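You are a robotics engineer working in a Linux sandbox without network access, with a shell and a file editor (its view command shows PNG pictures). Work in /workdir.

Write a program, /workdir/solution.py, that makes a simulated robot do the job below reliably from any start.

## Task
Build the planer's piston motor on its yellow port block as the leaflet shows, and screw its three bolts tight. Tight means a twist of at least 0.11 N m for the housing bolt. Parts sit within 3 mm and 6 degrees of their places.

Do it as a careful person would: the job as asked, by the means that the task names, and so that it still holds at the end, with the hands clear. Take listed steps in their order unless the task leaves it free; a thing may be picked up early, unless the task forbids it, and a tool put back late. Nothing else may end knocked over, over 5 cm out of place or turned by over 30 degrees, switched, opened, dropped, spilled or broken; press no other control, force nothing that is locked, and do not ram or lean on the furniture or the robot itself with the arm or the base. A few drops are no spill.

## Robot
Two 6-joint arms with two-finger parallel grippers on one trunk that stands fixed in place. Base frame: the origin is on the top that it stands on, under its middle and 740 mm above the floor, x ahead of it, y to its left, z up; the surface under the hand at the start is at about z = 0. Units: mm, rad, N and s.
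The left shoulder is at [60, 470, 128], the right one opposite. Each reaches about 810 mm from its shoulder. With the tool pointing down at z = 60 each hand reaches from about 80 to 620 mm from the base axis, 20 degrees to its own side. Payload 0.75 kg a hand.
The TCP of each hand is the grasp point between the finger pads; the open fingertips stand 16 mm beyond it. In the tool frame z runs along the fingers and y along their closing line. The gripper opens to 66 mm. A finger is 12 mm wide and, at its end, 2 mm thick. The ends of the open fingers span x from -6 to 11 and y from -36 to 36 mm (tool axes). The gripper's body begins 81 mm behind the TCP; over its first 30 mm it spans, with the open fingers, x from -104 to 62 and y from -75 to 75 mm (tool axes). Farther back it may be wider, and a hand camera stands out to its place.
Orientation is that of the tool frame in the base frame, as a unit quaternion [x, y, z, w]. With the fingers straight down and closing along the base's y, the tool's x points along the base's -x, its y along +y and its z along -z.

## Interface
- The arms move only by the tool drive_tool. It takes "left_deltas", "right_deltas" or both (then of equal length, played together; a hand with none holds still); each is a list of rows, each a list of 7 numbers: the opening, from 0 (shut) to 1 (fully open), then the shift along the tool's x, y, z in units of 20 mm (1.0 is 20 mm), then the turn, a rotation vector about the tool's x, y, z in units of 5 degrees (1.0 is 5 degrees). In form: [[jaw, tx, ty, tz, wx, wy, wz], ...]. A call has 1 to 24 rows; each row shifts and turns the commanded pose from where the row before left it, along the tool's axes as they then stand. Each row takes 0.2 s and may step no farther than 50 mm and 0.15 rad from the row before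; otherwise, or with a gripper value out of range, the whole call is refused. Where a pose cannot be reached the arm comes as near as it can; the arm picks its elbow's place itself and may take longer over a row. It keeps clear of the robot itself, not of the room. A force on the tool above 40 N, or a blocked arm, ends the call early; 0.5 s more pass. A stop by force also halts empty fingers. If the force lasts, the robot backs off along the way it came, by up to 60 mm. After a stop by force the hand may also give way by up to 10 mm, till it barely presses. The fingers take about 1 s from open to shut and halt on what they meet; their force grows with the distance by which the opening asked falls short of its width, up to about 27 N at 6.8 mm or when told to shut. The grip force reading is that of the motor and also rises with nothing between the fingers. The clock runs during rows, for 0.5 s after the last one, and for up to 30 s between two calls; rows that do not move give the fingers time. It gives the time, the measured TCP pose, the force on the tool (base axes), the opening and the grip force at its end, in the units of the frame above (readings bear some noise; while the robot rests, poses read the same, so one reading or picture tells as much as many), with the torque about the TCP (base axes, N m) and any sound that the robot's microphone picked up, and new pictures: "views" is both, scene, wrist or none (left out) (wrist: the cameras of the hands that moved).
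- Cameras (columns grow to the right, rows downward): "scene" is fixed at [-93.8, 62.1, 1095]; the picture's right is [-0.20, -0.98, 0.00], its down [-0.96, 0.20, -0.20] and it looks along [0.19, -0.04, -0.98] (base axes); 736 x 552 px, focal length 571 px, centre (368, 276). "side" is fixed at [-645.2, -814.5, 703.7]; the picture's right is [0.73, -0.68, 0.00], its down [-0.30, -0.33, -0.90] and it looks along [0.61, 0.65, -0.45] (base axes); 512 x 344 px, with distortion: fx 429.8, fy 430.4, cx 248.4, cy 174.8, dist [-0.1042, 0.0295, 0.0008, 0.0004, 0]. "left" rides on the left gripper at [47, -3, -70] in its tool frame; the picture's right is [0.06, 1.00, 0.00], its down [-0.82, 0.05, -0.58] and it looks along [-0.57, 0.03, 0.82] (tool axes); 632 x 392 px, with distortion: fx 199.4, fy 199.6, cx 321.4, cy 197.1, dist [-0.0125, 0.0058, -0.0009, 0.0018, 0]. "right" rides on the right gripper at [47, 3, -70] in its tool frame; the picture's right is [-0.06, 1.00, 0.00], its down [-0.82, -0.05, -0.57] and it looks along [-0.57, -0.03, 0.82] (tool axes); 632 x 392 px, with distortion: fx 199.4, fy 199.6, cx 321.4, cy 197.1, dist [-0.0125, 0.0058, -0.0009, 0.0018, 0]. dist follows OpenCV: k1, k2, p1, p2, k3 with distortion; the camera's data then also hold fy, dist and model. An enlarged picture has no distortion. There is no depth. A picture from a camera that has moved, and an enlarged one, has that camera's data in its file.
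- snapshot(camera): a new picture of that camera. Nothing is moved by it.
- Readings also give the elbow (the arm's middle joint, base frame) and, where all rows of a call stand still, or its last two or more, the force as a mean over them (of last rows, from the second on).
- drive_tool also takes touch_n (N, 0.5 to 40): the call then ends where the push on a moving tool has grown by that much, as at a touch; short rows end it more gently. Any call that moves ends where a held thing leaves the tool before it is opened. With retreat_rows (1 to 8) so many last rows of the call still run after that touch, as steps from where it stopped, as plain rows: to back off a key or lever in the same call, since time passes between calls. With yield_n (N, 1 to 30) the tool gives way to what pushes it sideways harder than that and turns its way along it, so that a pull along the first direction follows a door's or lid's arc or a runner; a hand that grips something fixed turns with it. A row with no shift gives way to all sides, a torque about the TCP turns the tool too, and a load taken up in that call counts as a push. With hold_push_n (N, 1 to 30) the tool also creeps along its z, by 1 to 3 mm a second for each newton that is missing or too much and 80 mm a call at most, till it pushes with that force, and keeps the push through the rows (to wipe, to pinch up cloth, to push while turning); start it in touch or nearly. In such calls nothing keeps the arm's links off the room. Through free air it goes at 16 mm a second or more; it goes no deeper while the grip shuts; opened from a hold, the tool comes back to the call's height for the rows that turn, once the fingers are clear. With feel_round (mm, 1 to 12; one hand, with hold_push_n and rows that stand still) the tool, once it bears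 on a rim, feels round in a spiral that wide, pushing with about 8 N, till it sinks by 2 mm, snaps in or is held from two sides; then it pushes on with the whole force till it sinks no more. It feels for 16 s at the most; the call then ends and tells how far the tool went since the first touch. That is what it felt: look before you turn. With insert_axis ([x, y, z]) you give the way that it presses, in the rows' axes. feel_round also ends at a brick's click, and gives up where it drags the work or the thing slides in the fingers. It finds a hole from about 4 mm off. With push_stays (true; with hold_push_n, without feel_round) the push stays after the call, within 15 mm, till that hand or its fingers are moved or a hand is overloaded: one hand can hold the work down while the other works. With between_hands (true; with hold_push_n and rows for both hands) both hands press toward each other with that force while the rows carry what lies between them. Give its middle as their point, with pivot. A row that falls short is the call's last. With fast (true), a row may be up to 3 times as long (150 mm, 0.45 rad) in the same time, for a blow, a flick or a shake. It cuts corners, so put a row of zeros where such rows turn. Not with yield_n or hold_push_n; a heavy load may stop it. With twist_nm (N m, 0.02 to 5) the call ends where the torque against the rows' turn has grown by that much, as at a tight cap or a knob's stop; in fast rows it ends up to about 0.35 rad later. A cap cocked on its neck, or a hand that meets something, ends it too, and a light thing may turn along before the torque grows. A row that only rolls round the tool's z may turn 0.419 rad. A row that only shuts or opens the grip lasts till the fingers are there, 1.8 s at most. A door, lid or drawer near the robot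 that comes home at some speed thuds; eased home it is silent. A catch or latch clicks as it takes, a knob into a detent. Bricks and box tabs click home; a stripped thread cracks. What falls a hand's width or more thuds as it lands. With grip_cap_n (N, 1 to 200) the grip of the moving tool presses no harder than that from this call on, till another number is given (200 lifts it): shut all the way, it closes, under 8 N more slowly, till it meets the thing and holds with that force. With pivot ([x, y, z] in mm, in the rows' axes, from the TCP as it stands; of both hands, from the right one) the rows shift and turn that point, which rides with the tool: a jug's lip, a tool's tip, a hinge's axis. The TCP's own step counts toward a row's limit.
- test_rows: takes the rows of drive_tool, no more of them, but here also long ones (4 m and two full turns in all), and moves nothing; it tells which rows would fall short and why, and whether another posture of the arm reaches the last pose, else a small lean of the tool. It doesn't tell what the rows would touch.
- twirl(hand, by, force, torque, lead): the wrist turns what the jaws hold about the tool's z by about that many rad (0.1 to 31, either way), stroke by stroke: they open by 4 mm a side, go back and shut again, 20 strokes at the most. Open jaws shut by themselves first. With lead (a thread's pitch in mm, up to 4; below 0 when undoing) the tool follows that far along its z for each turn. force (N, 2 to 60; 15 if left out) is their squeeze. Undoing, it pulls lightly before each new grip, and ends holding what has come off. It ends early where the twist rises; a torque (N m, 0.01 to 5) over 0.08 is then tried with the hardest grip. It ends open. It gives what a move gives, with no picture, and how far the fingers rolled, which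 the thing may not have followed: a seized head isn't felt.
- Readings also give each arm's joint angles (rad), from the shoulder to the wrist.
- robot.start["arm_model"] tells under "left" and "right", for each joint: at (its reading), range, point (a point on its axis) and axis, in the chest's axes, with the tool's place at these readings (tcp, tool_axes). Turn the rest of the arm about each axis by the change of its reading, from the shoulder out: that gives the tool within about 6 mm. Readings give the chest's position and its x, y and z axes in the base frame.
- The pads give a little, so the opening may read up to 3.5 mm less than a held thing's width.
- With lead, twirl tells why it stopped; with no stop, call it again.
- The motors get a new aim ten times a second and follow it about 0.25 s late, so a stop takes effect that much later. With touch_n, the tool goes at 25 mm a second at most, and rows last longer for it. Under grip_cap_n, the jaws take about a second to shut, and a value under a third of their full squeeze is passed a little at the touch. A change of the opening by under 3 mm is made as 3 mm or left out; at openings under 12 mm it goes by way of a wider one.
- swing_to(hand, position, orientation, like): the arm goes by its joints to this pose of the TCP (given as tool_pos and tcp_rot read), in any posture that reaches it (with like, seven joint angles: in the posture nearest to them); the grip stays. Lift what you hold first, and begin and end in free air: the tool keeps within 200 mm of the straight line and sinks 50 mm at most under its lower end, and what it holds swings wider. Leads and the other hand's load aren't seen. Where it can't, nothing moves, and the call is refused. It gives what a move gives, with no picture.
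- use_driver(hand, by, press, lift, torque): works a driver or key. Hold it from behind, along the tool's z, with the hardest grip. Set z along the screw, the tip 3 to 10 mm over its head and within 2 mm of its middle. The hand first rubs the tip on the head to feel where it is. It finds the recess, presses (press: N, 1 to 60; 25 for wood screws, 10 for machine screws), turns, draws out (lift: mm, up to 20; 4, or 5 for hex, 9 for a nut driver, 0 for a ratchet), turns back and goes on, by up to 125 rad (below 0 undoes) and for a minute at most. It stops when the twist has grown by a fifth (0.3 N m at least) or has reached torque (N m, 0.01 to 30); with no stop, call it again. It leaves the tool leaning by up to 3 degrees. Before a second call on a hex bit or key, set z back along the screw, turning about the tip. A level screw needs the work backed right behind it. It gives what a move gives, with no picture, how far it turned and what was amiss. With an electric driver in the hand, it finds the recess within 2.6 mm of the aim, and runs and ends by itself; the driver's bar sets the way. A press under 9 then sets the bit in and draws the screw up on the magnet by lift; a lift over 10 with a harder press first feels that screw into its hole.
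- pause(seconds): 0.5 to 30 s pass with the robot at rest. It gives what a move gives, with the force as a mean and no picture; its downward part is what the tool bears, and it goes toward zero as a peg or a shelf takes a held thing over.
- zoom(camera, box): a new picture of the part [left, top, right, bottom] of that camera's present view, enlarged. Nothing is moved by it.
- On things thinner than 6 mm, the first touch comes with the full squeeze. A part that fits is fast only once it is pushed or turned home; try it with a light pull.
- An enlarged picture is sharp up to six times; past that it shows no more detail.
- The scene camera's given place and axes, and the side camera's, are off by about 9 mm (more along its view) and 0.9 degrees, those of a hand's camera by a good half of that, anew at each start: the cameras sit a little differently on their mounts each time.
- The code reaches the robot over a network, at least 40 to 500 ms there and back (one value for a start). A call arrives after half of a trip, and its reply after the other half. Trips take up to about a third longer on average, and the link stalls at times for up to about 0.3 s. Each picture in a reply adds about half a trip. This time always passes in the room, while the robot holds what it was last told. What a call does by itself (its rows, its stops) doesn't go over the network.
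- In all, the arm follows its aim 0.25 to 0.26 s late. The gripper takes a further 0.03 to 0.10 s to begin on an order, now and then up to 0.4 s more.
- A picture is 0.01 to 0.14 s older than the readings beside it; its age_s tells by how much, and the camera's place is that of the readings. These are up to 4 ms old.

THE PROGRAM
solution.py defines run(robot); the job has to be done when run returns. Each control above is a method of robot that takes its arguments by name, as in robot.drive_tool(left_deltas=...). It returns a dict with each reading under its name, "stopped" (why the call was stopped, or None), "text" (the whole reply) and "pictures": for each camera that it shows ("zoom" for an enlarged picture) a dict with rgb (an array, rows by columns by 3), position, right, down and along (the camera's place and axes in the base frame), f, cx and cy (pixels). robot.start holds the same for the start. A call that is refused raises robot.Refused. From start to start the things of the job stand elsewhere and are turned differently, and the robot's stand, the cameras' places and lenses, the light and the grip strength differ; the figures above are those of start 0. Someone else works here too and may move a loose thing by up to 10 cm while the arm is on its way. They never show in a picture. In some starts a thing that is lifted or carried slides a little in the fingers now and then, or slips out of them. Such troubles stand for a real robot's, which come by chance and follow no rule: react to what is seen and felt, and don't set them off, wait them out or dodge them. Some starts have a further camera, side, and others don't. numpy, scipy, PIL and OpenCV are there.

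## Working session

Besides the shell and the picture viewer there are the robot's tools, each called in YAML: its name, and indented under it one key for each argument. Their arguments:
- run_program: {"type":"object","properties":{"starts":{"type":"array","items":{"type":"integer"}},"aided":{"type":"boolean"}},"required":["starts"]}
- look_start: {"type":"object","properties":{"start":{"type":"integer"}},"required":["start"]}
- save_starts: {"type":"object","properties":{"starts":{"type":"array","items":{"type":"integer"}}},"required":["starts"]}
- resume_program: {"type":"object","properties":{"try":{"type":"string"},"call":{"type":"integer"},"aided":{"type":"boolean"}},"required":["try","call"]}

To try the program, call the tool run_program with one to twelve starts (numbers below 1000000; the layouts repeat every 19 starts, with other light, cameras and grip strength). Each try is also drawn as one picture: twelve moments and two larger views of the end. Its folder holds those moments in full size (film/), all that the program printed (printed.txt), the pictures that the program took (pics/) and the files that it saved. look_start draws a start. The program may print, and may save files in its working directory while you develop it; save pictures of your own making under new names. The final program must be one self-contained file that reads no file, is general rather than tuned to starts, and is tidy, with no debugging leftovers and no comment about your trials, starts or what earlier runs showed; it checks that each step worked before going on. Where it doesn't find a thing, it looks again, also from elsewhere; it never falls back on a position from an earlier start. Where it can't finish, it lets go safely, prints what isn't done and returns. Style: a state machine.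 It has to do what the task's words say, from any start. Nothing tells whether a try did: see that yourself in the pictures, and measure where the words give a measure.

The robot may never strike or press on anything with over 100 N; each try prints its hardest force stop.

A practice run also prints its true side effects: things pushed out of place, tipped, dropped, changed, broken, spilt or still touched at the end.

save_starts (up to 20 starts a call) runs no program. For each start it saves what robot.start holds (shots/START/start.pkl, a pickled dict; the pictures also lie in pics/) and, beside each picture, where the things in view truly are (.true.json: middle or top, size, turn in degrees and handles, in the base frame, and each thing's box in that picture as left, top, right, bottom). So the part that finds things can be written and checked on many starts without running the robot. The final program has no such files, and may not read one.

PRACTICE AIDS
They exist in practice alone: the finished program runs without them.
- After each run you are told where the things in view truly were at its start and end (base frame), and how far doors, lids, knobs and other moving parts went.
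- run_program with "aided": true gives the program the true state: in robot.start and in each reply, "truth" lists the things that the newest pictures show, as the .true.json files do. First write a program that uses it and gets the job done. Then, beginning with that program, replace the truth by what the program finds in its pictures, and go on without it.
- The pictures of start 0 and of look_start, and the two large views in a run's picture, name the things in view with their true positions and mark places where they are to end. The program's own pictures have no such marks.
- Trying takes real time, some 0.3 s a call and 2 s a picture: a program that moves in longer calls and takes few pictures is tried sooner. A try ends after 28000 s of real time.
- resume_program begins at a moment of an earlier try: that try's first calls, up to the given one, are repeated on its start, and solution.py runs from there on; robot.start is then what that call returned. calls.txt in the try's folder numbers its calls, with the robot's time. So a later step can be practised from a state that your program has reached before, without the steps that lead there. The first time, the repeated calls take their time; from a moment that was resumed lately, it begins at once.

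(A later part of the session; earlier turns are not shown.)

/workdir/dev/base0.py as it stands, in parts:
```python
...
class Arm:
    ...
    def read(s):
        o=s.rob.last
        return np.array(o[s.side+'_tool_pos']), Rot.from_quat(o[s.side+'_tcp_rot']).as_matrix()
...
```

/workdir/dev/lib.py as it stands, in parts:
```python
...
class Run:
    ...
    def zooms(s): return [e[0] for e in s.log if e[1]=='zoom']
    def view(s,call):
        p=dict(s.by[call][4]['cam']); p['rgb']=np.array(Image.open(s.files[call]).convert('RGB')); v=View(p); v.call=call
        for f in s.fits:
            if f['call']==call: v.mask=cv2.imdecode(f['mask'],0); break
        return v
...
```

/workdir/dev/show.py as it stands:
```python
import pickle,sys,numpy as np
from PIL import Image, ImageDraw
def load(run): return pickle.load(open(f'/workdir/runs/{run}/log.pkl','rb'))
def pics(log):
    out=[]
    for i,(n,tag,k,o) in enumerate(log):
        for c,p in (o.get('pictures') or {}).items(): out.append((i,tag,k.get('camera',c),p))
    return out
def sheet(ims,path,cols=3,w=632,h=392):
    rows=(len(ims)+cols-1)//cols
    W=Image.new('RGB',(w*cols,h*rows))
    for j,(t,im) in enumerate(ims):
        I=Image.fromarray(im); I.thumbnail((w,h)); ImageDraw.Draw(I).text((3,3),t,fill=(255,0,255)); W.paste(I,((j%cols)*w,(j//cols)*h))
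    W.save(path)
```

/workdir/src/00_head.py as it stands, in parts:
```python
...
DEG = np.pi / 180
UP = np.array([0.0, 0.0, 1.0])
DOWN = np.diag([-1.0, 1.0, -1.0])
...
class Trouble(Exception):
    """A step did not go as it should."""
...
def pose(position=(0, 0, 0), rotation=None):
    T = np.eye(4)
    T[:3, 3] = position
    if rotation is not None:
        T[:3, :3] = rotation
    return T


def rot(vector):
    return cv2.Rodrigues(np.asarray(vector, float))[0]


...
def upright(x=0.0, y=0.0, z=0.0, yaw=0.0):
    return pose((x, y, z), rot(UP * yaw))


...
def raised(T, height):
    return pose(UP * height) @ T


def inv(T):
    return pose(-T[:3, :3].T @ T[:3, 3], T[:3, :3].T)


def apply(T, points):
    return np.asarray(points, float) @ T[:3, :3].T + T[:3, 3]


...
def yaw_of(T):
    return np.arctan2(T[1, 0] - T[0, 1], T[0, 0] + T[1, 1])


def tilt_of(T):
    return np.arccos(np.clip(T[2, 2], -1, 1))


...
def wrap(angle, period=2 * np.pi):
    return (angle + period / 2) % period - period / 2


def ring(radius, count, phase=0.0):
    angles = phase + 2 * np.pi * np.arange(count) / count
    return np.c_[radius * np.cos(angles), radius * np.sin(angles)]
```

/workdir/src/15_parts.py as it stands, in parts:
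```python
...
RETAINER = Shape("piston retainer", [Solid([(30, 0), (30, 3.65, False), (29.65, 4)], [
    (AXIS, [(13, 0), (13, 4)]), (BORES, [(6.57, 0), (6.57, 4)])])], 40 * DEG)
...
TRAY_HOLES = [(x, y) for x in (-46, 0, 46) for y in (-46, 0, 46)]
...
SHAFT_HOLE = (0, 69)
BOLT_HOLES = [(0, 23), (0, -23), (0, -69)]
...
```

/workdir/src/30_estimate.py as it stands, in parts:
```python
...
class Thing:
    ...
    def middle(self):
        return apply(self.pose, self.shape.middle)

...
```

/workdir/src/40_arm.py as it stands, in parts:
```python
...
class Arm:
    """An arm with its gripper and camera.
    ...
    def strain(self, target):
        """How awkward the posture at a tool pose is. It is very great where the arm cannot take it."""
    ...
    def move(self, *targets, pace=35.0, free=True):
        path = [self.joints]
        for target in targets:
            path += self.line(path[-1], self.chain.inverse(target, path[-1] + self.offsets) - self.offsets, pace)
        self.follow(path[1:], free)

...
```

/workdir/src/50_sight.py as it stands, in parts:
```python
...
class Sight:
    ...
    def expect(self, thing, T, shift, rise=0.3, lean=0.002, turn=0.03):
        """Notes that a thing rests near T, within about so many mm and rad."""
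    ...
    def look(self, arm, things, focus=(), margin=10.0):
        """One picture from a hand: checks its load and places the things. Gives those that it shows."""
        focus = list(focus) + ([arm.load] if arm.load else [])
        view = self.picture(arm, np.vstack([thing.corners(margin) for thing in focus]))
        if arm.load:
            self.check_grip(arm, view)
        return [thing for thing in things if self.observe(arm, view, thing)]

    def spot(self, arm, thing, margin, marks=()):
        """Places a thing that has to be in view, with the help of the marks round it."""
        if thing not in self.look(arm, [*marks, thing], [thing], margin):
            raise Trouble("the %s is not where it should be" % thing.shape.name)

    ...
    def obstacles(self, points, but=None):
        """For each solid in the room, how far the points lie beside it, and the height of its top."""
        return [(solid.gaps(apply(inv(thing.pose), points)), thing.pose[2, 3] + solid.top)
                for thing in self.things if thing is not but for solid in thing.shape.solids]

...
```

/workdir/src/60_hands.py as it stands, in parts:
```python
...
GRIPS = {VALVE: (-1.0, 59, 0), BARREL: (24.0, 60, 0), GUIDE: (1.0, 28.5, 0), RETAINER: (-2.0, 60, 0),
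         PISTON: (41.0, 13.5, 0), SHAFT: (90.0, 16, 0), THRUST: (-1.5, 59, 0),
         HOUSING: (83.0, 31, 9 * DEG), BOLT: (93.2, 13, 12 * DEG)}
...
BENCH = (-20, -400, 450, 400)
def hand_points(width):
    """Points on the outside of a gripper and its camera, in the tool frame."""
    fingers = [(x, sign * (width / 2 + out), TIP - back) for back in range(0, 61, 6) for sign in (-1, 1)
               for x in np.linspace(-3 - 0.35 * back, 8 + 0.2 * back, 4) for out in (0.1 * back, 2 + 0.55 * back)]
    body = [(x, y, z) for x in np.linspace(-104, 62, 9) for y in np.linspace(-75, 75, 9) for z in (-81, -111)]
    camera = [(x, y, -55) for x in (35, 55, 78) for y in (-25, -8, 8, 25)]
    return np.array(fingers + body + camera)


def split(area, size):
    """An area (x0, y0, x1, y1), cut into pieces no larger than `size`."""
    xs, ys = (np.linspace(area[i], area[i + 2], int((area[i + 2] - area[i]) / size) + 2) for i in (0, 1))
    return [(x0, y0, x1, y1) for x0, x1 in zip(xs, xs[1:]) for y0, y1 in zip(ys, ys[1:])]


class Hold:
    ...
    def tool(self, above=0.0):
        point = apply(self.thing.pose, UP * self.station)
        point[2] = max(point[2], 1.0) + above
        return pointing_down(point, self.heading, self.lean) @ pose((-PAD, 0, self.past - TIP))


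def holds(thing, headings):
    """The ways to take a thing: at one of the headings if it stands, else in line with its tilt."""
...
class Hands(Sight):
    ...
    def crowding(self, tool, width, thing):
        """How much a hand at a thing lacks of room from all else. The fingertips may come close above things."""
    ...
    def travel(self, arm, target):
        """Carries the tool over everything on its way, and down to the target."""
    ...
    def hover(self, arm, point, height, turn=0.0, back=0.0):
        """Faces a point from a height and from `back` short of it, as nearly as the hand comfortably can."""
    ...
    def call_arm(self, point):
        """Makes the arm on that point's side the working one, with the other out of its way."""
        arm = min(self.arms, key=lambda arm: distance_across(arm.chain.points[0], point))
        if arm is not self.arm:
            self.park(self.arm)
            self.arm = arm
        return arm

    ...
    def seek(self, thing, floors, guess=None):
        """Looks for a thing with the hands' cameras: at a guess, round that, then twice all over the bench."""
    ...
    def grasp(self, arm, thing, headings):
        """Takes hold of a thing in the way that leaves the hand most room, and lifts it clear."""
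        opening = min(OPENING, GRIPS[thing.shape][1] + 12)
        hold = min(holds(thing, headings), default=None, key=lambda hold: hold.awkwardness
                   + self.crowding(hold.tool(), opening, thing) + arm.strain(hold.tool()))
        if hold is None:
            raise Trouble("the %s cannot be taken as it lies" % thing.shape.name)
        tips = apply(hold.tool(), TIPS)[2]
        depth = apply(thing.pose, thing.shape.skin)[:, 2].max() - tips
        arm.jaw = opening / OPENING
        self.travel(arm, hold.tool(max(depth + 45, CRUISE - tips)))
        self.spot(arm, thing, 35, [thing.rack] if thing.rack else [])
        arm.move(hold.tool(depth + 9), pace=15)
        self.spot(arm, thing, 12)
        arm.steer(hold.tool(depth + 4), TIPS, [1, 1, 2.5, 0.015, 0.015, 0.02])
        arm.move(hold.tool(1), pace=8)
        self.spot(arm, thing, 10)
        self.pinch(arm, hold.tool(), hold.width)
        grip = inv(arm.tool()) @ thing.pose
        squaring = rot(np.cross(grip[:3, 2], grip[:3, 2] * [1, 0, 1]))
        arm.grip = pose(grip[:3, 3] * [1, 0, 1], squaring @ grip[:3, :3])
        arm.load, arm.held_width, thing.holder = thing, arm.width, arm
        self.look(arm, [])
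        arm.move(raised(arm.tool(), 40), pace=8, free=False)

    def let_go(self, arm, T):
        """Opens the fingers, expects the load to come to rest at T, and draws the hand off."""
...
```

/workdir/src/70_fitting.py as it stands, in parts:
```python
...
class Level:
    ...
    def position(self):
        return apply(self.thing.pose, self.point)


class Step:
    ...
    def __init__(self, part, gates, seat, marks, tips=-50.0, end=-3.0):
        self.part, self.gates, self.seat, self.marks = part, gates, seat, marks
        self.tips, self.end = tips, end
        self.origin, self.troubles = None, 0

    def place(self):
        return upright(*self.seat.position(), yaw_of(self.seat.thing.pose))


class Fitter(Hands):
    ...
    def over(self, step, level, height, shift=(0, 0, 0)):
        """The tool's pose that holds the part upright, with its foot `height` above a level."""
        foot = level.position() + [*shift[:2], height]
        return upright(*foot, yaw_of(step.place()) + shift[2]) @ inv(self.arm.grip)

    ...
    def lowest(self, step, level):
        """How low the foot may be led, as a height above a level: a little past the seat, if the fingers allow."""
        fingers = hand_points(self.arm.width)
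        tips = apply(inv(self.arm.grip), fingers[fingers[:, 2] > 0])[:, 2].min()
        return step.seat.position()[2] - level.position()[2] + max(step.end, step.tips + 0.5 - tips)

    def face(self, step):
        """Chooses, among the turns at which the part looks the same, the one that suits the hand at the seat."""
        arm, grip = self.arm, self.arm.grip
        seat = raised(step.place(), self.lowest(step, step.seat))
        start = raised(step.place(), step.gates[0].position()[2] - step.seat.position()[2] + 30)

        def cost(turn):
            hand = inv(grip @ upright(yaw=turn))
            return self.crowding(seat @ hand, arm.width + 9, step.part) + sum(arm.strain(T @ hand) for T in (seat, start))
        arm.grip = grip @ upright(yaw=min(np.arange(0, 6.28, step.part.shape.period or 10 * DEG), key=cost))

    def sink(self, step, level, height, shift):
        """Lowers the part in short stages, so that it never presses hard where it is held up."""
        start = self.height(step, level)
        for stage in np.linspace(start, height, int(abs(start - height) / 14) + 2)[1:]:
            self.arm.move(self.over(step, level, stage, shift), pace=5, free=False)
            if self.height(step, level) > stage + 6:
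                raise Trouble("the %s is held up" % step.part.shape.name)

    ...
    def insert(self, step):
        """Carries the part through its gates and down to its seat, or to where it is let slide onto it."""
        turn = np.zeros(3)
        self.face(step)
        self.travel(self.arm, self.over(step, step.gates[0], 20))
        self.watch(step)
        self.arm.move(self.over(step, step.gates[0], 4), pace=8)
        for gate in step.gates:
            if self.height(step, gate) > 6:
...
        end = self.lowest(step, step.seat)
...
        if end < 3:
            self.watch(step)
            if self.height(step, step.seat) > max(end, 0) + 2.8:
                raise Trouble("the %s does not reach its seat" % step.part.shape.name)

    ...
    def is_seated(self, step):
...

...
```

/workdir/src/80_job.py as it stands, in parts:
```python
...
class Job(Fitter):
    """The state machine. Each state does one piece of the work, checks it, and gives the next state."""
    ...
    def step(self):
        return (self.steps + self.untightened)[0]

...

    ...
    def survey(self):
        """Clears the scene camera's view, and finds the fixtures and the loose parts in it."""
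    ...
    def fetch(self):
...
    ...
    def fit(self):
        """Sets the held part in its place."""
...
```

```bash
                self.sink(step, gate, 3, turn)
            turn = self.enter(step, gate, turn)
        end = self.lowest(step, step.seat)
        self.sink(step, step.seat, end, turn)
        if end < 3:
            self.watch(step)
            if self.height(step, step.seat) > max(end, 0) + 2.8:
                raise Trouble("the %s does not reach its seat" % step.part.shape.name)

    def square_up(self, step, rotor):
        """Turns the rotor back by the held shaft, where seeking the splines has dragged it round."""
        for _ in range(4):
            error = wrap(yaw_of(rotor.pose) - yaw_of(self.block.pose), ROTOR.period)
            if abs(error) < 2 * DEG:
                return
            self.arm.move(step.part.pose @ upright(yaw=-error) @ inv(self.arm.grip), free=False)
            self.watch(step)

    def is_seated(self, step):
        error, shape = twist_between(step.place(), step.part.pose), step.part.shape
        turn = wrap(error[5], shape.period) if shape.period and shape is not BOLT else 0
        return max(np.hypot(*error[:2]), abs(error[2])) < 2.8 and max(tilt_of(step.part.pose), abs(turn)) < 5 * DEG

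    def on_head(self, bolt, above):
        """The tool's pose over a bolt's head, square to its flats, with the wrist rolled far back."""
        heading = self.arm.bearing(bolt.middle) + 2.2
        heading += wrap(yaw_of(bolt.pose) + 30 * DEG - heading, BOLT.period)
        return pointing_down(apply(bolt.pose, UP * GRIPS[BOLT][0]) + UP * (TIP + above), heading)

    def stroke(self, step):
        """Turns a bolt as far as the wrist goes. Tells whether it stopped and then bore the full twist."""
        arm, bolt = self.arm, step.part
        arm.move(self.on_head(bolt, 11), pace=5)
        self.spot(arm, bolt, 10, step.marks)
        arm.steer(self.on_head(bolt, 10), TIPS, [1, 1, 2, 0.012, 0.012, 0.06])
        arm.move(self.on_head(bolt, 0.5), pace=5)
        self.pinch(arm, self.on_head(bolt, 0), GRIPS[BOLT][1], 0.06)
        arm.push(-4 * UP)
        start, twists = arm.joints[5], []
        stopped = arm.roll(2.6 - start, 0.25, twist_nm=TIGHT)
        turned = arm.joints[5] - start
        if stopped:
            twists = [arm.twist for _ in range(3) if not arm.roll(0.07, 0.1)]
        bolt.place = bolt.place @ upright(z=-PITCH * turned / (2 * np.pi), yaw=-turned)
        self.estimate.loosen(bolt, np.diag(np.square([0.2, 0.2, 0.7, 0, 0, 0.1])))
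        arm.relax()
        arm.set_jaw(23)
        arm.move(raised(arm.tool(), 12), pace=6, free=False)
        if arm.adrift:
            arm.settle(raised(arm.tool(), 10))
        return len(twists) == 3 and np.median(twists) > TIGHT
E
cat > src/80_job.py <<'E'


# ------------------------------------------------------------------------------------------ job

class Job(Fitter):
    """The state machine. Each state does one piece of the work, checks it, and gives the next state."""

    def __init__(self, robot):
        super().__init__(robot)
        self.tray, self.stand, self.rotor = Thing(TRAY), Thing(STAND), Thing(ROTOR)
        self.pistons = [Thing(PISTON, self.tray) for _ in TRAY_HOLES]
        self.shaft, self.bolts = Thing(SHAFT, self.stand), [Thing(BOLT, self.stand) for _ in BOLT_HOLES]
        self.plates = [Thing(shape) for shape in (VALVE, RETAINER, THRUST)]
        self.loose = [Thing(shape) for shape in (HOUSING, BARREL, GUIDE)]
        self.steps = self.leaflet()
        self.untightened = self.steps[-len(self.bolts):]
        self.rail = None

    def leaflet(self):
        """The steps in the leaflet's order."""
        block, shaft = self.block, self.shaft
        (valve, retainer, thrust), (housing, barrel, guide) = self.plates, self.loose
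        return [
            Step(valve, [Level(block, 59)], Level(block, 48), [block], 0),
            Step(barrel, [Level(block, 59)], Level(block, 53), [block]),
            Step(guide, [Level(barrel, 48)], Level(barrel, 40), [block, barrel], 0),
            Step(retainer, [Level(guide, 14)], Level(barrel, 48), [block, barrel, guide], -7),
            *[Step(piston, [Level(retainer, 4, bore), Level(barrel, 40, bore)], Level(barrel, 7, bore),
                   [block, barrel, retainer], 50) for piston, bore in zip(self.pistons, BORES)],
            Step(shaft, [Level(barrel, 48), Level(barrel, 17.6, tries=TURNS), Level(block, 59)], Level(barrel, 1.3),
                 [block, barrel, self.rotor]),
            Step(thrust, [Level(shaft, 107), Level(shaft, 61.5)], Level(barrel, 56), [block, barrel, shaft], -3),
            Step(housing, [Level(block, 114), Level(block, 89.5), Level(block, 48)], Level(block, 44), [block]),
            *[Step(bolt, [Level(housing, 80, lug)], Level(housing, -2, lug), [block, housing], 83, 3.5)
              for bolt, lug in zip(self.bolts, LUGS)]]

    @property
    def step(self):
        return (self.steps + self.untightened)[0]

    def floors(self, thing):
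        """The heights of what a thing may rest on."""
        return [0, RAIL_TOP] if thing in self.plates else [0, TRAY.height] if thing.shape in RODS else [0]

    def run(self, state):
        while state:
            try:
                state = state()
            except (Trouble, self.robot.Refused, np.linalg.LinAlgError) as trouble:
                print("Trouble:", trouble)
                state = self.after_trouble(state, trouble)

    def after_trouble(self, state, trouble):
        if state in (self.give_up, self.finish):
            return self.report
        self.step.troubles += 1
        if self.step.troubles > 8 or isinstance(trouble, Lost):
            return self.give_up
        self.estimate.loosen(self.arm, np.eye(6) * 0.01 ** 2)
        return state if state in (self.survey, self.measure) else self.recover

    def survey(self):
        """Clears the scene camera's view, and finds the fixtures and the loose parts in it."""
        for arm in self.arms:
            self.park(arm)
        whole = [self.tile(self.scene, BENCH, 25)]
        tiles = [self.tile(self.scene, area, 40) for area in split(BENCH, 300)]
        for thing in [self.block, self.tray, self.stand] + self.loose[:2] + self.plates + self.loose[2:]:
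            large, floor = thing.shape not in GRIPS, RAIL_TOP if thing in self.plates else 0
            self.forget(thing)
            for fit, T in self.candidates(self.scene, whole if large else tiles, thing.shape, [floor])[:1]:
                if large or fit.support > 0.42:
                    self.expect(thing, T, 40, turn=0.1)
                    self.estimate.update(self.scene, thing, fit)
        return self.measure

    def measure(self):
        """Tunes both hands' cameras on the block, places the racks, and finds what is still missing."""
        if self.block not in self.things:
            self.seek(self.block, [0])
        for arm in self.arms[::-1]:
            self.tune(self.call_arm(arm.chain.points[0]))
            if arm is self.arms[1]:
                self.read_racks()
        for thing in self.loose + self.plates:
            if thing not in self.things:
                self.seek(thing, self.floors(thing))
        places = np.array([plate.middle[:2] for plate in self.plates])
        self.rail = np.arctan2(*np.linalg.svd(places - places.mean(axis=0))[2][0][::-1])
        self.step.troubles = 0
        return self.fetch

    def tune(self, arm):
        """Finds where a hand's camera sits and how its arm is bent."""
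        arm.jaw = 1.0
        for height, turn in ((200, 0), (170, 1.2), (170, -1.2), (150, 0)):
            self.hover(arm, self.block.middle, height, turn)
            if self.calibrate(arm):
                break
        else:
            raise Trouble("the fingers are not seen")
        self.spot(arm, self.block, 50)
        for turn in (0.6, -0.6):
            self.hover(arm, self.block.middle, 145, turn)
            self.spot(arm, self.block, 10)

    def read_racks(self):
        """Places the tray and the stand, and sees from the side at which end of the stand the shaft is."""
        for rack in (self.tray, self.stand):
            if rack not in self.things:
                self.seek(rack, [0])
            arm = self.call_arm(rack.middle)
            for turn in (1, 0):
                self.hover(arm, rack.middle, 190, turn)
                self.spot(arm, rack, 25)
        stand = self.stand
        self.hover(arm, stand.middle, 180, wrap(yaw_of(stand.pose), np.pi) - arm.bearing(stand.middle), 100)
        self.spot(arm, stand, 25)
        view = self.picture(arm, np.r_[stand.corners(), stand.corners() + UP * 80])

        def likeness(T):
            stand.place = T
            for part, hole in zip([self.shaft] + self.bolts + self.pistons, [SHAFT_HOLE] + BOLT_HOLES + TRAY_HOLES):
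                self.expect(part, part.rack.pose @ upright(*hole, 4), 0.9, 0.5, 0.02, 0.5 * (part in self.bolts) + 0.01)
            return sum(self.match(arm, view, part).merit for part in (self.shaft, self.bolts[-1]))
        likeness(max([stand.pose, stand.pose @ upright(yaw=np.pi)], key=likeness))
        for bolt in self.bolts:
            self.observe(arm, view, bolt)

    def fetch(self):
        """Takes the next part: a bolt by its flats, a plate on the rail from beside the rail."""
        step, part = self.step, self.step.part
        headings = np.arange(0, 360, 15) * DEG
        if part.shape is BOLT:
            headings = yaw_of(part.pose) + np.arange(30, 360, 60) * DEG
        elif part in self.plates and abs(part.pose[2, 3] - RAIL_TOP) < 6:
            headings = [self.rail, self.rail + np.pi]
        step.origin = part.pose
        self.grasp(self.call_arm(part.middle), part, headings)
        return self.fit

    def fit(self):
        """Sets the held part in its place."""
        step = self.step
        self.insert(step)
        if step.part is self.shaft:
            self.square_up(step, self.rotor)
        self.let_go(self.arm, upright(*step.seat.position(), yaw_of(step.part.pose)))
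        return self.check

    def check(self):
        """Makes sure that the part sits where it belongs."""
        step = self.step
        self.spot(self.arm, step.part, 20, step.marks)
        if not self.is_seated(step):
            raise Trouble("the %s is not seated" % step.part.shape.name)
        if step.part is self.pistons[-1]:
            retainer = self.plates[1]
            self.forget(retainer, *self.pistons)
            self.expect(self.rotor, retainer.pose, 0.5, 0.5)
        self.steps.pop(0).troubles = 0
        return self.fetch if self.steps else self.tighten

    def tighten(self):
        """Screws the next bolt down until it bears the twist with its head on the housing."""
        step, arm = self.step, self.arm
        bolt, arm.jaw = step.part, 23 / OPENING
        self.travel(arm, self.on_head(bolt, 18))
        if not any(self.stroke(step) for _ in range(12)):
            raise Trouble("a bolt does not get tight")
        self.spot(arm, bolt, 10, step.marks)
        if self.height(step, step.gates[0]) > -86.5:
            raise Trouble("a bolt sticks before its head is down")
        self.untightened.pop(0)
        return self.tighten if self.untightened else self.finish

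    def recover(self):
        """Draws the hand back, and goes on from what it still holds."""
        step, arm, part = self.step, self.arm, self.step.part
        if arm.holds():
            engaged = distance_across(part.pose[:3, 3], step.seat.position()) < 30
            arm.move(raised(arm.tool(), max(10, engaged * (20 - self.height(step, step.gates[0])))), pace=8, free=False)
            return self.fit
        if arm.load:
            shift = (part.middle - apply(step.origin, part.shape.middle)) * [1, 1, 0]
            arm.load = None
            self.expect(part, pose(shift) @ step.origin, 3)
        arm.set_jaw(GRIPS[part.shape][1] + 10)
        arm.move(raised(arm.tool(), self.headroom(arm, arm.tool()) - arm.tool()[2, 3] + 5), pace=12, free=False)
        if self.steps:
            return self.find
        self.expect(part, part.pose, 1, 2, 0.01, 0.5)
        return self.tighten

    def find(self):
        """Looks for the part again: where it was last known, then farther off."""
        step = self.step
        self.seek(step.part, self.floors(step.part), step.part.pose)
        near = distance_across(step.part.middle, step.seat.position()) < 15
        if near:
            self.spot(self.arm, step.part, 20, step.marks)
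        return self.check if near and self.is_seated(step) else self.fetch

    def give_up(self):
        """Sets a held part down where it came from."""
        arm, origin = self.arm, self.step.origin
        if arm.holds():
            self.travel(arm, raised(origin, 45) @ inv(arm.grip))
            arm.move(origin @ inv(arm.grip), pace=5, free=False)
            self.let_go(arm, origin)
        return self.finish

    def finish(self):
        self.park(self.arm)
        return self.report

    def report(self):
        if self.steps:
            print("Not fitted:", ", ".join(step.part.shape.name for step in self.steps))
        if self.untightened:
            print("Bolts not tight:", len(self.untightened))
        else:
            print("The motor is built and its bolts are tight.")


def run(robot):
    cv2.setNumThreads(1)
    job = Job(robot)
    job.run(job.survey)
E
sed -i 's/support=f.support,count=f.count,/support=f.support,merit=f.merit,/; s/sup %.2f n %4d d.%(shape.name,view.f,f.support,f.count)/sup %.2f mer %.2f d'"'"'%(shape.name,view.f,f.support,f.merit)/' dev/harness.py; grep -n "f.merit" dev/harness.py | cut -c1-250; ./build.sh
```

```text
42:    FITS.append(dict(call=view.call,shape=shape.name,prior=prior,doubt=doubt,others=[(s.name,T) for s,T in others],T=f.T,support=f.support,merit=f.merit,mask=cv2.imencode('.png',view.mask)[1]))
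43:    note('   fit %-16s f%4d sup %.2f mer %.2f d'%(shape.name,view.f,f.support,f.merit),d[:3]@R,np.degrees(d[3:]@R),'chi %.1f cpu %.2f'%(np.sqrt(d@np.linalg.solve(doubt,d)),time.process_time()-t))
1794 solution.py
```

```bash
cd /workdir && python3 - <<'E'
def sub(path, a, b):
    s=open(path).read(); assert s.count(a)==1, (path,a,s.count(a)); open(path,'w').write(s.replace(a,b))
sub('src/60_hands.py','''        """Takes hold of a thing in the way that leaves the hand most room, and lifts it clear."""''','''        """Takes hold of a thing in the way that leaves the hand most room."""''')
sub('src/60_hands.py','''        self.look(arm, [])
        arm.move(raised(arm.tool(), 40), pace=8, free=False)
''','')
sub('src/70_fitting.py','self.origin, self.troubles = None, 0','self.origin, self.pickup, self.troubles = None, None, 0')
sub('src/80_job.py','''        step.origin = part.pose
        self.grasp(self.call_arm(part.middle), part, headings)
''','''        arm = self.call_arm(part.middle)
        self.grasp(arm, part, headings)
        step.origin, step.pickup = part.pose, arm.tool()
        self.look(arm, [])
        arm.move(raised(arm.tool(), 40), pace=8, free=False)
''')
sub('src/80_job.py','''        arm, origin = self.arm, self.step.origin
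        if arm.holds():
            self.travel(arm, raised(origin, 45) @ inv(arm.grip))
            arm.move(origin @ inv(arm.grip), pace=5, free=False)
            self.let_go(arm, origin)
''','''        step, arm = self.step, self.arm
        if arm.holds():
            self.travel(arm, raised(step.pickup, 45))
            arm.move(step.pickup, pace=5, free=False)
            self.let_go(arm, step.origin)
''')
sub('src/80_job.py','''        if self.block not in self.things:
            self.seek(self.block, [0])
''','''        self.hunt(self.block)
''')
sub('src/80_job.py','''            if thing not in self.things:
                self.seek(thing, self.floors(thing))
        places''','''            self.hunt(thing)
        places''')
sub('src/80_job.py','''            if rack not in self.things:
                self.seek(rack, [0])
''','''            self.hunt(rack)
''')
sub('src/80_job.py','''    def tune(self''','''    def hunt(self, thing):
        """Finds a thing with the hands, if the scene camera has not shown it."""
        if thing not in self.things:
            self.seek(thing, self.floors(thing))
            floor = min(self.floors(thing), key=lambda z: abs(z - thing.pose[2, 3]))
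            self.expect(thing, upright(*thing.pose[:2, 3], floor, yaw_of(thing.pose)), 10, turn=0.1)

    def tune(self''')
sub('src/80_job.py','''        step = self.step
        self.spot(self.arm, step.part, 20, step.marks)
        if not self.is_seated(step):
            raise Trouble("the %s is not seated" % step.part.shape.name)
        if step.part is self.pistons[-1]:
            retainer = self.plates[1]
''','''        step, part, retainer = self.step, self.step.part, self.plates[1]
        self.spot(self.arm, part, 20, step.marks)
        if not self.is_seated(step):
            raise Trouble("the %s is not seated" % part.shape.name)
        if part is retainer:
            turn = yaw_of(part.pose) - yaw_of(step.place())
            part.place = part.place @ upright(yaw=wrap(turn, RETAINER.period) - turn)
        if part is self.pistons[-1]:
''')
E
cat > dev/t_survey.py <<'E'
from lib import *
cv2.setNumThreads(1)
class R:
    start=pickle.load(open('/workdir/shots/0/start.pkl','rb')); Refused=Exception
for name in sys.argv[1:]:
    r=Run(name); zs=[z for z in r.zooms() if r.by[z][3]['camera']=='scene']
    vs=[r.view(z) for z in zs]; job=Job(R); job.scene.pose=vs[0].given
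    B=(0,-400,450,400) if name.startswith('026') else BENCH
    tl=iter(list(zip(vs,[B]+split(B,300)))); job.tile=lambda *a: next(tl); job.park=lambda a:0
    BENCH0=BENCH; out=[]
    c0=job.candidates
    def c(eye,tiles,shape,*a):
        f=c0(eye,tiles,shape,*a); out.append('%s %s'%(shape.name.split()[-1][:4],'/'.join('%.2f'%x.support for x,_ in f[:2]))); return f
    job.candidates=c
    t=time.time(); job.survey(); print(name,'%.0fs'%(time.time()-t),' | '.join(out))
    print('   ',' '.join('%s(%.0f,%.0f,%.0f)'%(t.shape.name.split()[0][:4],*t.pose[:2,3],yaw_of(t.pose)/DEG) for t in job.things))
E
cd dev && python3 t_survey.py 026_start19 026_start21 026_start22 026_start23 026_start24 026_start25 026_start26 026_start27
```

```text
026_start19 60s bloc 0.66 | tray 0.68/0.32 | stan 0.68/0.46 | hous 0.58/0.58 | barr 0.63 | plat 0.71 | reta 0.54 | plat 0.61 | guid 0.64/0.63
    port(217,-1,0) pist(112,-217,0) bolt(257,-236,0) moto(207,318,10) cyli(181,178,4) valv(81,144,21) pist(80,234,0) thru(80,324,0) ball(302,129,0)
026_start21 59s bloc 0.72 | tray 0.70/0.30 | stan 0.73/0.42 | hous 0.62 | barr 0.67 | plat 0.73 | reta 0.57 | plat 0.63 | guid 0.77
    port(218,-4,-0) pist(111,-219,-0) bolt(256,-240,-0) moto(288,264,108) cyli(170,144,34) valv(84,143,20) pist(84,233,-0) thru(85,323,0) ball(246,159,-0)
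026_start22 59s bloc 0.67 | tray 0.65/0.30 | stan 0.62/0.47 | hous 0.58 | barr 0.62 | plat 0.68 | reta 0.56 | plat 0.62 | guid 0.52
    port(211,7,1) pist(109,-210,1) bolt(254,-228,-179) moto(278,283,11) cyli(172,153,15) valv(73,150,21) pist(72,240,1) thru(70,330,0) ball(306,168,-0)
026_start23 54s bloc 0.65 | tray 0.69/0.34 | stan 0.68/0.47 | hous 0.61 | barr 0.65 | plat 0.70 | reta 0.58 | plat 0.62 | guid 0.73
    port(207,8,-0) pist(102,-207,-0) bolt(247,-227,-0) moto(244,324,112) cyli(162,187,6) valv(72,154,20) pist(72,245,0) thru(72,335,0) ball(235,148,-0)
026_start24 49s bloc 0.72/0.72 | tray 0.71/0.33 | stan 0.66/0.46 | hous 0.62 | barr 0.68 | plat 0.43 | reta 0.47 | plat 0.62 | guid 0.64
    port(226,-5,-1) pist(118,-219,-1) bolt(263,-241,179) moto(315,301,35) cyli(211,151,10) valv(93,142,20) pist(94,233,-1) thru(95,323,0) ball(300,197,-0)
026_start25 57s bloc 0.70 | tray 0.68/0.32 | stan 0.70/0.48 | hous 0.64 | barr 0.67 | plat 0.72/0.71 | reta 0.58 | plat 0.61 | guid 0.76
    port(207,-11,-0) pist(101,-227,-0) bolt(246,-247,-0) moto(265,245,3) cyli(182,130,8) valv(71,135,20) pist(71,225,-0) thru(72,316,0) ball(181,197,-0)
026_start26 52s bloc 0.69/0.32 | tray 0.72/0.37 | stan 0.82/0.65 | hous 0.72/0.72 | barr 0.70 | plat 0.62 | reta 0.74 | plat 0.61 | guid 0.74
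    port(214,0,1) pist(111,-217,1) bolt(257,-236,1) moto(307,318,116) cyli(196,168,13) valv(77,145,21) pist(76,235,1) thru(74,325,-0) ball(265,169,0)
026_start27 57s bloc 0.73/0.72 | tray 0.59 | stan 0.72/0.46 | hous 0.63 | barr 0.67 | plat 0.75/0.75 | reta 0.62 | plat 0.62 | guid 0.67
    port(206,-13,-0) pist(99,-228,180) bolt(244,-249,-0) moto(285,280,24) cyli(196,149,3) valv(72,133,20) pist(72,228,1) thru(73,314,-0) ball(264,141,-0)
```

```bash
cd /workdir && cat > dev/t_kin.py <<'E'
from lib import *
cv2.setNumThreads(1)
class R:
    start=pickle.load(open('/workdir/shots/0/start.pkl','rb')); Refused=Exception
def world(n):
    job=Job(R); e=job.expect
    e(job.block,upright(210,0),1); e(job.tray,upright(105,-215),1); e(job.stand,upright(250,-235),1)
    for part, hole in zip([job.shaft] + job.bolts + job.pistons, [SHAFT_HOLE] + BOLT_HOLES + TRAY_HOLES): e(part, part.rack.pose @ upright(*hole, 4),1)
    for s in job.steps[:n]: e(s.part,s.place(),1)
    job.steps=job.steps[n:]; job.arm=job.arms[1]; job.arm.adrift=False
    return job
st={}
def follow(self,path,free=True):
    P=np.array([self.joints]+list(path)); st['q6']=min(st.get('q6',9),P[:,4].min()); st['lim']=min(st.get('lim',9),(P-self.chain.low).min(),(self.chain.high-P).min()); st['n']=st.get('n',0)+len(path); st['step']=max(st.get('step',0),np.abs(np.diff(P,axis=0)).max())
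    self.joints=path[-1]
Arm.follow=follow
rng=np.random.default_rng(int(sys.argv[2])); n=int(sys.argv[1])
for k in range(int(sys.argv[3])):
    job=world(n); arm=job.arm; step=job.step; part=step.part; sh=part.shape
    while 1:
        c=part.pose[:2,3]+rng.normal(0,45,2); az=rng.uniform(0,6.28); floor=18.3 if np.abs(c-[105,-215]).max()<60 else 0
        T=pose((*c,0))@pose(rotation=rot(UP*az)@rot([0,np.pi/2,0]))@pose(-sh.middle); T=raised(T,floor-apply(T,sh.skin)[:,2].min())
        P=apply(T,UP*np.linspace(0,sh.height,20)[:,None])
        if c[0]<300 and all(np.maximum(g-sh.radius,P[:,2]-sh.radius-top+.5).min()>0 for g,top in job.obstacles(P,part)): break
    job.expect(part,T,1); job.hover(arm,part.middle,150,-1.1,30); st.clear()
    op=GRIPS[sh][1]+12; t=time.time()
    cs=[(h.awkwardness,job.crowding(h.tool(),op,part),arm.strain(h.tool()),h) for h in holds(part,[])]
    a,b,c_,h=min(cs,key=lambda x:sum(x[:3]))
    try:
        job.travel(arm,h.tool(125)); arm.move(h.tool()); qp=arm.joints
        arm.grip=inv(arm.tool())@part.pose; arm.load=part; part.holder=arm; arm.width=h.width
        arm.move(raised(arm.tool(),40)); job.face(step)
        job.travel(arm,job.over(step,step.gates[0],20)); end=job.lowest(step,step.seat); arm.move(job.over(step,step.seat,end))
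        tool=arm.tool()
        print('(%4.0f,%4.0f) az%4.0f lean%4.0f slant%3.0f crowd%4.0f strain%4.0f q56 %5.2f %4.2f | end %4.1f crowd %3.0f strain %3.0f q'%(*part.middle[:2]*0+c,az/DEG,h.lean/DEG,180-tilt_of(tool)/DEG,b,c_,qp[3],qp[4],end,job.crowding(tool,arm.width+9,part),arm.strain(tool)),arm.joints[3:],'minq6 %.2f lim %.2f n %d st %.2f'%(st['q6'],st['lim'],st['n'],st['step']))
    except Trouble as e: print(c,az/DEG,h.lean/DEG,b,c_,'TROUBLE',e)
E
cd dev && python3 t_kin.py 7 0 14; python3 t_kin.py 13 1 5; python3 t_kin.py 16 2 6;  python3 t_kin.py 18 3 4
```

```text
( 111,-267) az  15 lean   0 slant 90 crowd  13 strain   2 q56  0.00 0.86 | end 15.6 crowd   7 strain  13 q [-1.41  1.84  2.11] minq6 0.86 lim 0.33 n 37 st 0.11
(   0,-271) az 263 lean -11 slant 79 crowd   0 strain  12 q56 -0.18 0.64 | end 12.7 crowd   4 strain  12 q [-1.26  1.75  2.08] minq6 0.64 lim 0.36 n 112 st 0.12
(  60,-270) az  49 lean -22 slant 68 crowd   0 strain   0 q56  0.19 1.18 | end 12.8 crowd   0 strain  11 q [-1.11  1.67  2.02] minq6 1.18 lim 0.44 n 41 st 0.11
( 129,-251) az 112 lean   0 slant 90 crowd  98 strain   1 q56 -0.00 0.86 | end 15.6 crowd   7 strain  13 q [-1.41  1.84  2.11] minq6 0.86 lim 0.33 n 65 st 0.11
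(  76,-267) az 336 lean   0 slant 90 crowd   0 strain   7 q56  0.00 0.87 | end 15.6 crowd   7 strain  13 q [-1.41  1.84  2.11] minq6 0.87 lim 0.33 n 40 st 0.12
( 186,-202) az 283 lean  11 slant 79 crowd 378 strain   2 q56  0.23 0.66 | end 13.4 crowd   6 strain   5 q [-1.26  1.75 -1.06] minq6 0.66 lim 0.39 n 55 st 0.11
(  51,-261) az  21 lean -11 slant 79 crowd   0 strain   2 q56  0.20 0.96 | end 12.7 crowd   4 strain  12 q [-1.26  1.75  2.08] minq6 0.96 lim 0.40 n 38 st 0.11
(  47,-243) az 162 lean -33 slant 57 crowd   0 strain   1 q56 -0.41 1.24 | end 12.5 crowd   0 strain   9 q [-0.91  1.79  1.96] minq6 1.24 lim 0.32 n 70 st 0.11
( 136,-314) az  19 lean   0 slant 90 crowd  80 strain  12 q56 -0.00 0.78 | end 16.3 crowd  11 strain   6 q [-1.48  1.69 -0.93] minq6 0.78 lim 0.44 n 74 st 0.11
(  83,-246) az 242 lean -22 slant 68 crowd   0 strain  12 q56 -0.44 0.60 | end 12.8 crowd   0 strain  11 q [-1.11  1.67  2.02] minq6 0.60 lim 0.32 n 110 st 0.12
(   6,-259) az 334 lean   0 slant 90 crowd  45 strain  10 q56  0.00 0.78 | end 15.6 crowd   7 strain  13 q [-1.41  1.84  2.11] minq6 0.78 lim 0.33 n 43 st 0.12
(  75,-219) az 273 lean  11 slant 79 crowd   7 strain   0 q56  0.04 0.67 | end 13.4 crowd   6 strain   5 q [-1.26  1.75 -1.06] minq6 0.67 lim 0.39 n 46 st 0.12
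( 195,-253) az 283 lean  11 slant 79 crowd 427 strain   3 q56  0.25 0.67 | end 13.4 crowd   6 strain   5 q [-1.26  1.75 -1.06] minq6 0.67 lim 0.39 n 59 st 0.11
( 133,-235) az 262 lean  11 slant 79 crowd 120 strain   0 q56  0.07 0.67 | end 13.4 crowd   6 strain   5 q [-1.26  1.75 -1.06] minq6 0.67 lim 0.39 n 49 st 0.12
( 215,-178) az 270 lean   0 slant 90 crowd 532 strain   1 q56 -0.00 0.84 | end -3.0 crowd   0 strain   6 q [-1.41  1.82 -1.  ] minq6 0.84 lim 0.35 n 51 st 0.11
( 238,-108) az 353 lean   0 slant 90 crowd 389 strain   8 q56 -0.00 0.99 | end -3.0 crowd   0 strain   6 q [-1.41  1.82 -1.  ] minq6 0.99 lim 0.35 n 58 st 0.11
( 128,-251) az 195 lean -33 slant 57 crowd   0 strain   3 q56 -0.72 0.96 | end -3.0 crowd   0 strain  10 q [-1.31  0.7   1.78] minq6 0.70 lim 0.49 n 76 st 0.11
( 206,-216) az 101 lean -11 slant 79 crowd  40 strain   1 q56 -0.12 1.05 | end -3.0 crowd   0 strain  12 q [-1.27  1.73  2.09] minq6 1.05 lim 0.41 n 57 st 0.11
( 149,-172) az 137 lean -22 slant 68 crowd   0 strain   1 q56 -0.30 1.22 | end -3.0 crowd   0 strain  11 q [-1.12  1.66  2.02] minq6 1.22 lim 0.46 n 67 st 0.11
( 294,-223) az  78 lean  11 slant 79 crowd 245 strain  15 q56 -0.10 1.11 | end 27.4 crowd 286 strain   6 q [-1.4   1.49 -0.99] minq6 1.11 lim 0.33 n 74 st 0.11
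( 279,-101) az 203 lean   0 slant 90 crowd  35 strain  12 q56 -0.00 0.99 | end 29.6 crowd 1694 strain  17 q [ 1.74  1.41 -2.39] minq6 0.99 lim 0.57 n 70 st 0.11
( 161,-172) az  19 lean -22 slant 68 crowd   0 strain   1 q56  0.26 1.25 | end 26.8 crowd 189 strain  11 q [-1.23  1.4   2.03] minq6 1.25 lim 0.49 n 34 st 0.11
( 210,-134) az 231 lean -11 slant 79 crowd  26 strain  15 q56 -0.10 0.65 | end 26.7 crowd 584 strain  13 q [-1.39  1.49  2.15] minq6 0.65 lim 0.26 n 113 st 0.11
( 214,-221) az 266 lean   0 slant 90 crowd 431 strain   0 q56 -0.00 0.82 | end 30.3 crowd 590 strain  36 q [-2.89  1.06 -0.12] minq6 0.69 lim 0.16 n 66 st 0.11
( 284,-223) az  93 lean -11 slant 79 crowd 230 strain   1 q56 -0.14 1.07 | end 26.7 crowd 1298 strain  15 q [ 1.57  1.26 -2.25] minq6 1.07 lim 0.65 n 52 st 0.11
( 123,-258) az  79 lean -33 slant 57 crowd   0 strain   0 q56 -0.03 1.42 | end 26.5 crowd   0 strain  11 q [ 1.22  0.98 -1.94] minq6 0.98 lim 0.37 n 46 st 0.11
( 138,-273) az  65 lean -33 slant 57 crowd   0 strain   0 q56  0.02 1.41 | end 26.5 crowd   0 strain  11 q [ 1.22  0.98 -1.94] minq6 0.98 lim 0.38 n 49 st 0.11
( 284,-396) az 306 lean   0 slant 90 crowd 299 strain   7 q56 -0.00 0.79 | end 30.3 crowd  13 strain   5 q [-1.43  1.72 -0.81] minq6 0.79 lim 0.38 n 71 st 0.11
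( 205,-401) az 283 lean -22 slant 68 crowd   0 strain   2 q56  0.46 0.92 | end 26.8 crowd   1 strain  12 q [-1.16  1.5   2.15] minq6 0.92 lim 0.39 n 56 st 0.13
```

```bash
cd /workdir && python3 - <<'E'
def sub(path, a, b):
    s=open(path).read(); assert s.count(a)==1, (path,a,s.count(a)); open(path,'w').write(s.replace(a,b))
sub('src/60_hands.py','''    return np.array(fingers + body + camera)''','''    wrist = [(x, y, z) for x, y in ring(42, 10) for z in (-150, -195, -240)]
    return np.array(fingers + body + camera + wrist)''')
sub('src/60_hands.py','"""Points on the outside of a gripper and its camera, in the tool frame."""','"""Points on the outside of a gripper, its camera and its wrist, in the tool frame."""')
s=open('src/70_fitting.py').read()
a=s.index('    def face('); b=s.index('    def sink(')
s=s[:a]+'''    def best_turn(self, step):
        """Of the turns at which the held part looks the same, the one that suits the hand best, as (cost, turn)."""
        arm, place = self.arm, step.place()
        seat, start = raised(place, self.lowest(step, step.seat)), pose(step.gates[0].position() + 30 * UP, place[:3, :3])

        def cost(turn):
            hand = inv(arm.grip @ upright(yaw=turn))
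            return self.crowding(seat @ hand, arm.width + 9, arm.load) + arm.strain(seat @ hand) + arm.strain(start @ hand)
        return min((cost(turn), turn) for turn in np.arange(0, 6.28, arm.load.shape.period or 10 * DEG))

'''+s[b:]
s=s.replace("        self.face(step)\n","")
open('src/70_fitting.py','w').write(s)
sub('src/80_job.py','''        """Sets the held part in its place."""
        step = self.step
        self.insert(step)
''','''        """Sets the held part in its place, or in that of a like part where the hand has more room."""
        step, options = self.step, []
        for other in self.steps:
            if other.part.shape is step.part.shape and all(cost > 50 for cost, _, _ in options):
                options.append((*self.best_turn(other), other))
        _, turn, other = min(options, key=lambda option: option[0])
        step.gates, step.seat, other.gates, other.seat = other.gates, other.seat, step.gates, step.seat
        self.arm.grip = self.arm.grip @ upright(yaw=turn)
        self.insert(step)
''')
sub('dev/t_kin.py','job.face(step)','job.insert=lambda s:1/0\n        try: job.fit()\n        except ZeroDivisionError: pass')
E
cd dev && python3 t_kin.py 7 0 4; python3 t_kin.py 13 1 4; python3 t_kin.py 16 2 6;  python3 t_kin.py 17 3 4
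cat > t_up.py <<'E'
exec(open('t_kin.py').read().split('rng=')[0])
job=world(0); e=job.expect
for p,y in zip(job.plates,(145,235,325)): e(p,upright(75,y,13,0.35),1)
for p,xy in zip(job.loose,((285,280),(170,144),(246,159))): e(p,upright(*xy,0,1.0),1)
job.rail=np.pi/2
job.insert=lambda s:1/0; job.spot=lambda *a:0; job.look=lambda *a:0
def pinch(arm,T,w): arm.move(T); arm.width=w; st['pick']=(yaw_of(T@DOWN)/DEG,job.crowding(T,min(66,w+12),job.step.part),arm.joints[5])
job.pinch=pinch; Arm.steer=lambda *a:0
for a in job.arms: a.adrift=False
while job.steps:
    s=job.step; t=time.time(); job.fetch()
    try: job.fit()
    except ZeroDivisionError: pass
    arm=job.arm; job.travel(arm,job.over(s,s.gates[0],20)); end=job.lowest(s,s.seat); arm.move(job.over(s,s.seat,end)); T=arm.tool()
    print('%-16s pick h %4.0f crowd %3.0f q7 %5.2f'%(s.part.shape.name,*st['pick']),'| seat h %4.0f crowd %3.0f q7 %5.2f end %.1f cpu %.1f'%(yaw_of(T@DOWN)/DEG,job.crowding(T,arm.width+9,s.part),arm.joints[5],end,time.time()-t),s.seat.position())
    arm.load=None; e(s.part,s.place(),1); job.steps.pop(0)
E
python3 t_up.py
```

```text
( 111,-267) az  15 lean   0 slant 90 crowd  13 strain   2 q56  0.00 0.86 | end 15.6 crowd   7 strain  20 q [-1.88  1.35  2.54] minq6 0.86 lim 0.52 n 42 st 0.11
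(   0,-271) az 263 lean -11 slant 79 crowd   0 strain  12 q56 -0.18 0.64 | end 12.7 crowd   2 strain  12 q [-1.23  1.93  2.  ] minq6 0.64 lim 0.22 n 114 st 0.12
(  60,-270) az  49 lean -22 slant 68 crowd   0 strain   0 q56  0.19 1.18 | end 12.8 crowd   0 strain  10 q [-1.07  1.86  1.98] minq6 1.18 lim 0.28 n 38 st 0.11
( 129,-251) az 112 lean   0 slant 90 crowd  98 strain   1 q56 -0.00 0.86 | end 15.6 crowd   7 strain  20 q [-1.88  1.35  2.54] minq6 0.86 lim 0.52 n 69 st 0.11
( 215,-178) az 270 lean   0 slant 90 crowd 532 strain   1 q56 -0.00 0.84 | end -3.0 crowd   0 strain   8 q [-1.92  1.31 -0.62] minq6 0.84 lim 0.70 n 54 st 0.11
( 238,-108) az 353 lean   0 slant 90 crowd 389 strain   8 q56 -0.00 0.99 | end -3.0 crowd   0 strain   8 q [-1.92  1.31 -0.62] minq6 0.99 lim 0.65 n 65 st 0.11
( 128,-251) az 195 lean -33 slant 57 crowd   0 strain   3 q56 -0.72 0.96 | end -3.0 crowd   0 strain  10 q [-1.31  0.7   1.78] minq6 0.70 lim 0.49 n 76 st 0.11
( 206,-216) az 101 lean -11 slant 79 crowd  40 strain   1 q56 -0.12 1.05 | end -3.0 crowd   0 strain  16 q [ 1.65  1.2  -2.3 ] minq6 1.05 lim 0.64 n 51 st 0.11
( 294,-223) az  78 lean  11 slant 79 crowd 245 strain  15 q56 -0.10 1.11 | end 27.4 crowd  48 strain   7 q [1.67 1.23 0.73] minq6 1.11 lim 0.33 n 51 st 0.11
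( 279,-101) az 203 lean   0 slant 90 crowd  35 strain  12 q56 -0.00 0.99 | end 29.6 crowd  13 strain  20 q [ 1.81  1.41 -2.56] minq6 0.99 lim 0.50 n 70 st 0.11
( 161,-172) az  19 lean -22 slant 68 crowd   0 strain   1 q56  0.26 1.25 | end 26.8 crowd   1 strain  14 q [ 1.47  1.08 -2.2 ] minq6 1.08 lim 0.57 n 49 st 0.11
( 210,-134) az 231 lean -11 slant 79 crowd  26 strain  15 q56 -0.10 0.65 | end 26.7 crowd  13 strain  17 q [ 1.66  1.23 -2.41] minq6 0.65 lim 0.26 n 72 st 0.11
( 214,-221) az 266 lean   0 slant 90 crowd 431 strain   0 q56 -0.00 0.82 | end 30.3 crowd   5 strain  14 q [-2.66  1.19 -0.19] minq6 0.82 lim 0.39 n 62 st 0.11
( 284,-223) az  93 lean -11 slant 79 crowd 230 strain   1 q56 -0.14 1.07 | end 26.7 crowd  12 strain  17 q [ 1.66  1.23 -2.41] minq6 1.07 lim 0.65 n 53 st 0.11
( 159,-268) az 264 lean -22 slant 68 crowd   0 strain  16 q56  0.40 0.57 | end 26.8 crowd   1 strain  14 q [ 1.47  1.08 -2.2 ] minq6 0.57 lim 0.34 n 90 st 0.12
( 123,-212) az  79 lean -22 slant 68 crowd   0 strain   0 q56 -0.01 1.30 | end 26.8 crowd   1 strain  14 q [ 1.47  1.08 -2.2 ] minq6 1.08 lim 0.50 n 49 st 0.11
( 138,-227) az  65 lean -33 slant 57 crowd   3 strain   0 q56  0.05 1.47 | end 26.5 crowd   0 strain  11 q [ 1.22  0.98 -1.94] minq6 0.98 lim 0.34 n 47 st 0.11
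( 205,-355) az 283 lean -22 slant 68 crowd   0 strain   3 q56  0.53 0.83 | end 26.8 crowd   1 strain  14 q [ 1.47  1.08 -2.2 ] minq6 0.83 lim 0.39 n 74 st 0.12Traceback (most recent call last):
  File "/workdir/dev/t_up.py", line 11, in <module>
    s=job.step; t=time.time(); job.fetch()
                               ~~~~~~~~~^^
  File "/workdir/src/80_job.py", line 143, in fetch
    self.grasp(arm, part, headings)
    ~~~~~~~~~~^^^^^^^^^^^^^^^^^^^^^
  File "/workdir/src/60_hands.py", line 211, in grasp
    self.pinch(arm, hold.tool(), hold.width)
    ~~~~~~~~~~^^^^^^^^^^^^^^^^^^^^^^^^^^^^^^
  File "/workdir/dev/t_up.py", line 7, in pinch
    def pinch(arm,T,w): arm.move(T); arm.width=w; st['pick']=(yaw_of(T@DOWN)/DEG,job.crowding(T,min(66,w+12),job.step.part),arm.joints[5])
                                                                     ~^~~~~
ValueError: matmul: Input operand 1 has a mismatch in its core dimension 0, with gufunc signature (n?,k),(k,m?)->(n?,m?) (size 3 is different from 4)
```

```bash
cd /workdir/dev && sed -i 's/T@DOWN/T[:3,:3]@DOWN/g' t_up.py && python3 t_up.py
```

```text
valve plate      pick h  -90 crowd   0 q7 -0.05 | seat h -110 crowd   1 q7 -0.66 end 1.5 cpu 0.3 [210.   0.  48.]
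cylinder barrel  pick h  -75 crowd   0 q7 -0.06 | seat h  -52 crowd   0 q7  0.35 end -3.0 cpu 0.3 [210.   0.  53.]
ball guide       pick h -150 crowd   0 q7 -1.58 | seat h  -77 crowd   2 q7 -0.09 end -0.5 cpu 0.6 [210.   0.  93.]
piston retainer  pick h  -90 crowd   0 q7 -0.06 | seat h  -70 crowd   0 q7  0.04 end -3.0 cpu 0.3 [210.   0. 101.]
piston           pick h   90 crowd   0 q7  0.00 | seat h   70 crowd   0 q7 -0.00 end 9.5 cpu 0.8 [231.5   0.   60. ]
piston           pick h   90 crowd   0 q7  0.00 | seat h   70 crowd   0 q7  0.02 end 9.5 cpu 0.6 [226.47  13.82  60.  ]
piston           pick h   90 crowd   0 q7  0.00 | seat h   70 crowd   0 q7  0.04 end 9.5 cpu 0.6 [213.73  21.17  60.  ]
piston           pick h   75 crowd   0 q7  0.05 | seat h   75 crowd   0 q7 -0.02 end 9.5 cpu 0.6 [199.25  18.62  60.  ]
piston           pick h   75 crowd   0 q7  0.09 | seat h   65 crowd   0 q7  0.17 end 9.5 cpu 0.6 [189.8    7.35  60.  ]
piston           pick h   75 crowd   0 q7  0.11 | seat h   75 crowd   0 q7 -0.01 end 9.5 cpu 0.6 [189.8   -7.35  60.  ]
piston           pick h   60 crowd   0 q7  0.11 | seat h   70 crowd   0 q7  0.05 end 9.5 cpu 0.6 [199.25 -18.62  60.  ]
piston           pick h   75 crowd   0 q7 -0.08 | seat h   75 crowd   0 q7 -0.07 end 9.5 cpu 0.6 [213.73 -21.17  60.  ]
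piston           pick h   75 crowd   0 q7 -0.03 | seat h   65 crowd   0 q7  0.09 end 9.5 cpu 0.6 [226.47 -13.82  60.  ]
drive shaft      pick h   60 crowd   0 q7 -0.04 | seat h   70 crowd   0 q7  0.04 end -3.0 cpu 0.6 [210.    0.   54.3]
thrust plate     pick h  -90 crowd   0 q7 -0.10 | seat h  -60 crowd  18 q7  0.21 end -1.0 cpu 0.7 [210.   0. 109.]
motor housing    pick h  -45 crowd   0 q7 -0.10 | seat h -102 crowd   0 q7 -0.58 end -3.0 cpu 0.4 [210.   0.  44.]
housing bolt     pick h   30 crowd   0 q7  0.53 | seat h   90 crowd   1 q7 -0.45 end 3.5 cpu 0.4 [257.   0.  42.]
housing bolt     pick h   30 crowd   0 q7  0.42 | seat h   90 crowd   0 q7 -0.27 end 3.5 cpu 0.3 [186.5  40.7  42. ]
housing bolt     pick h   30 crowd   0 q7  0.26 | seat h   90 crowd   0 q7 -0.34 end 3.5 cpu 0.3 [186.5 -40.7  42. ]
```

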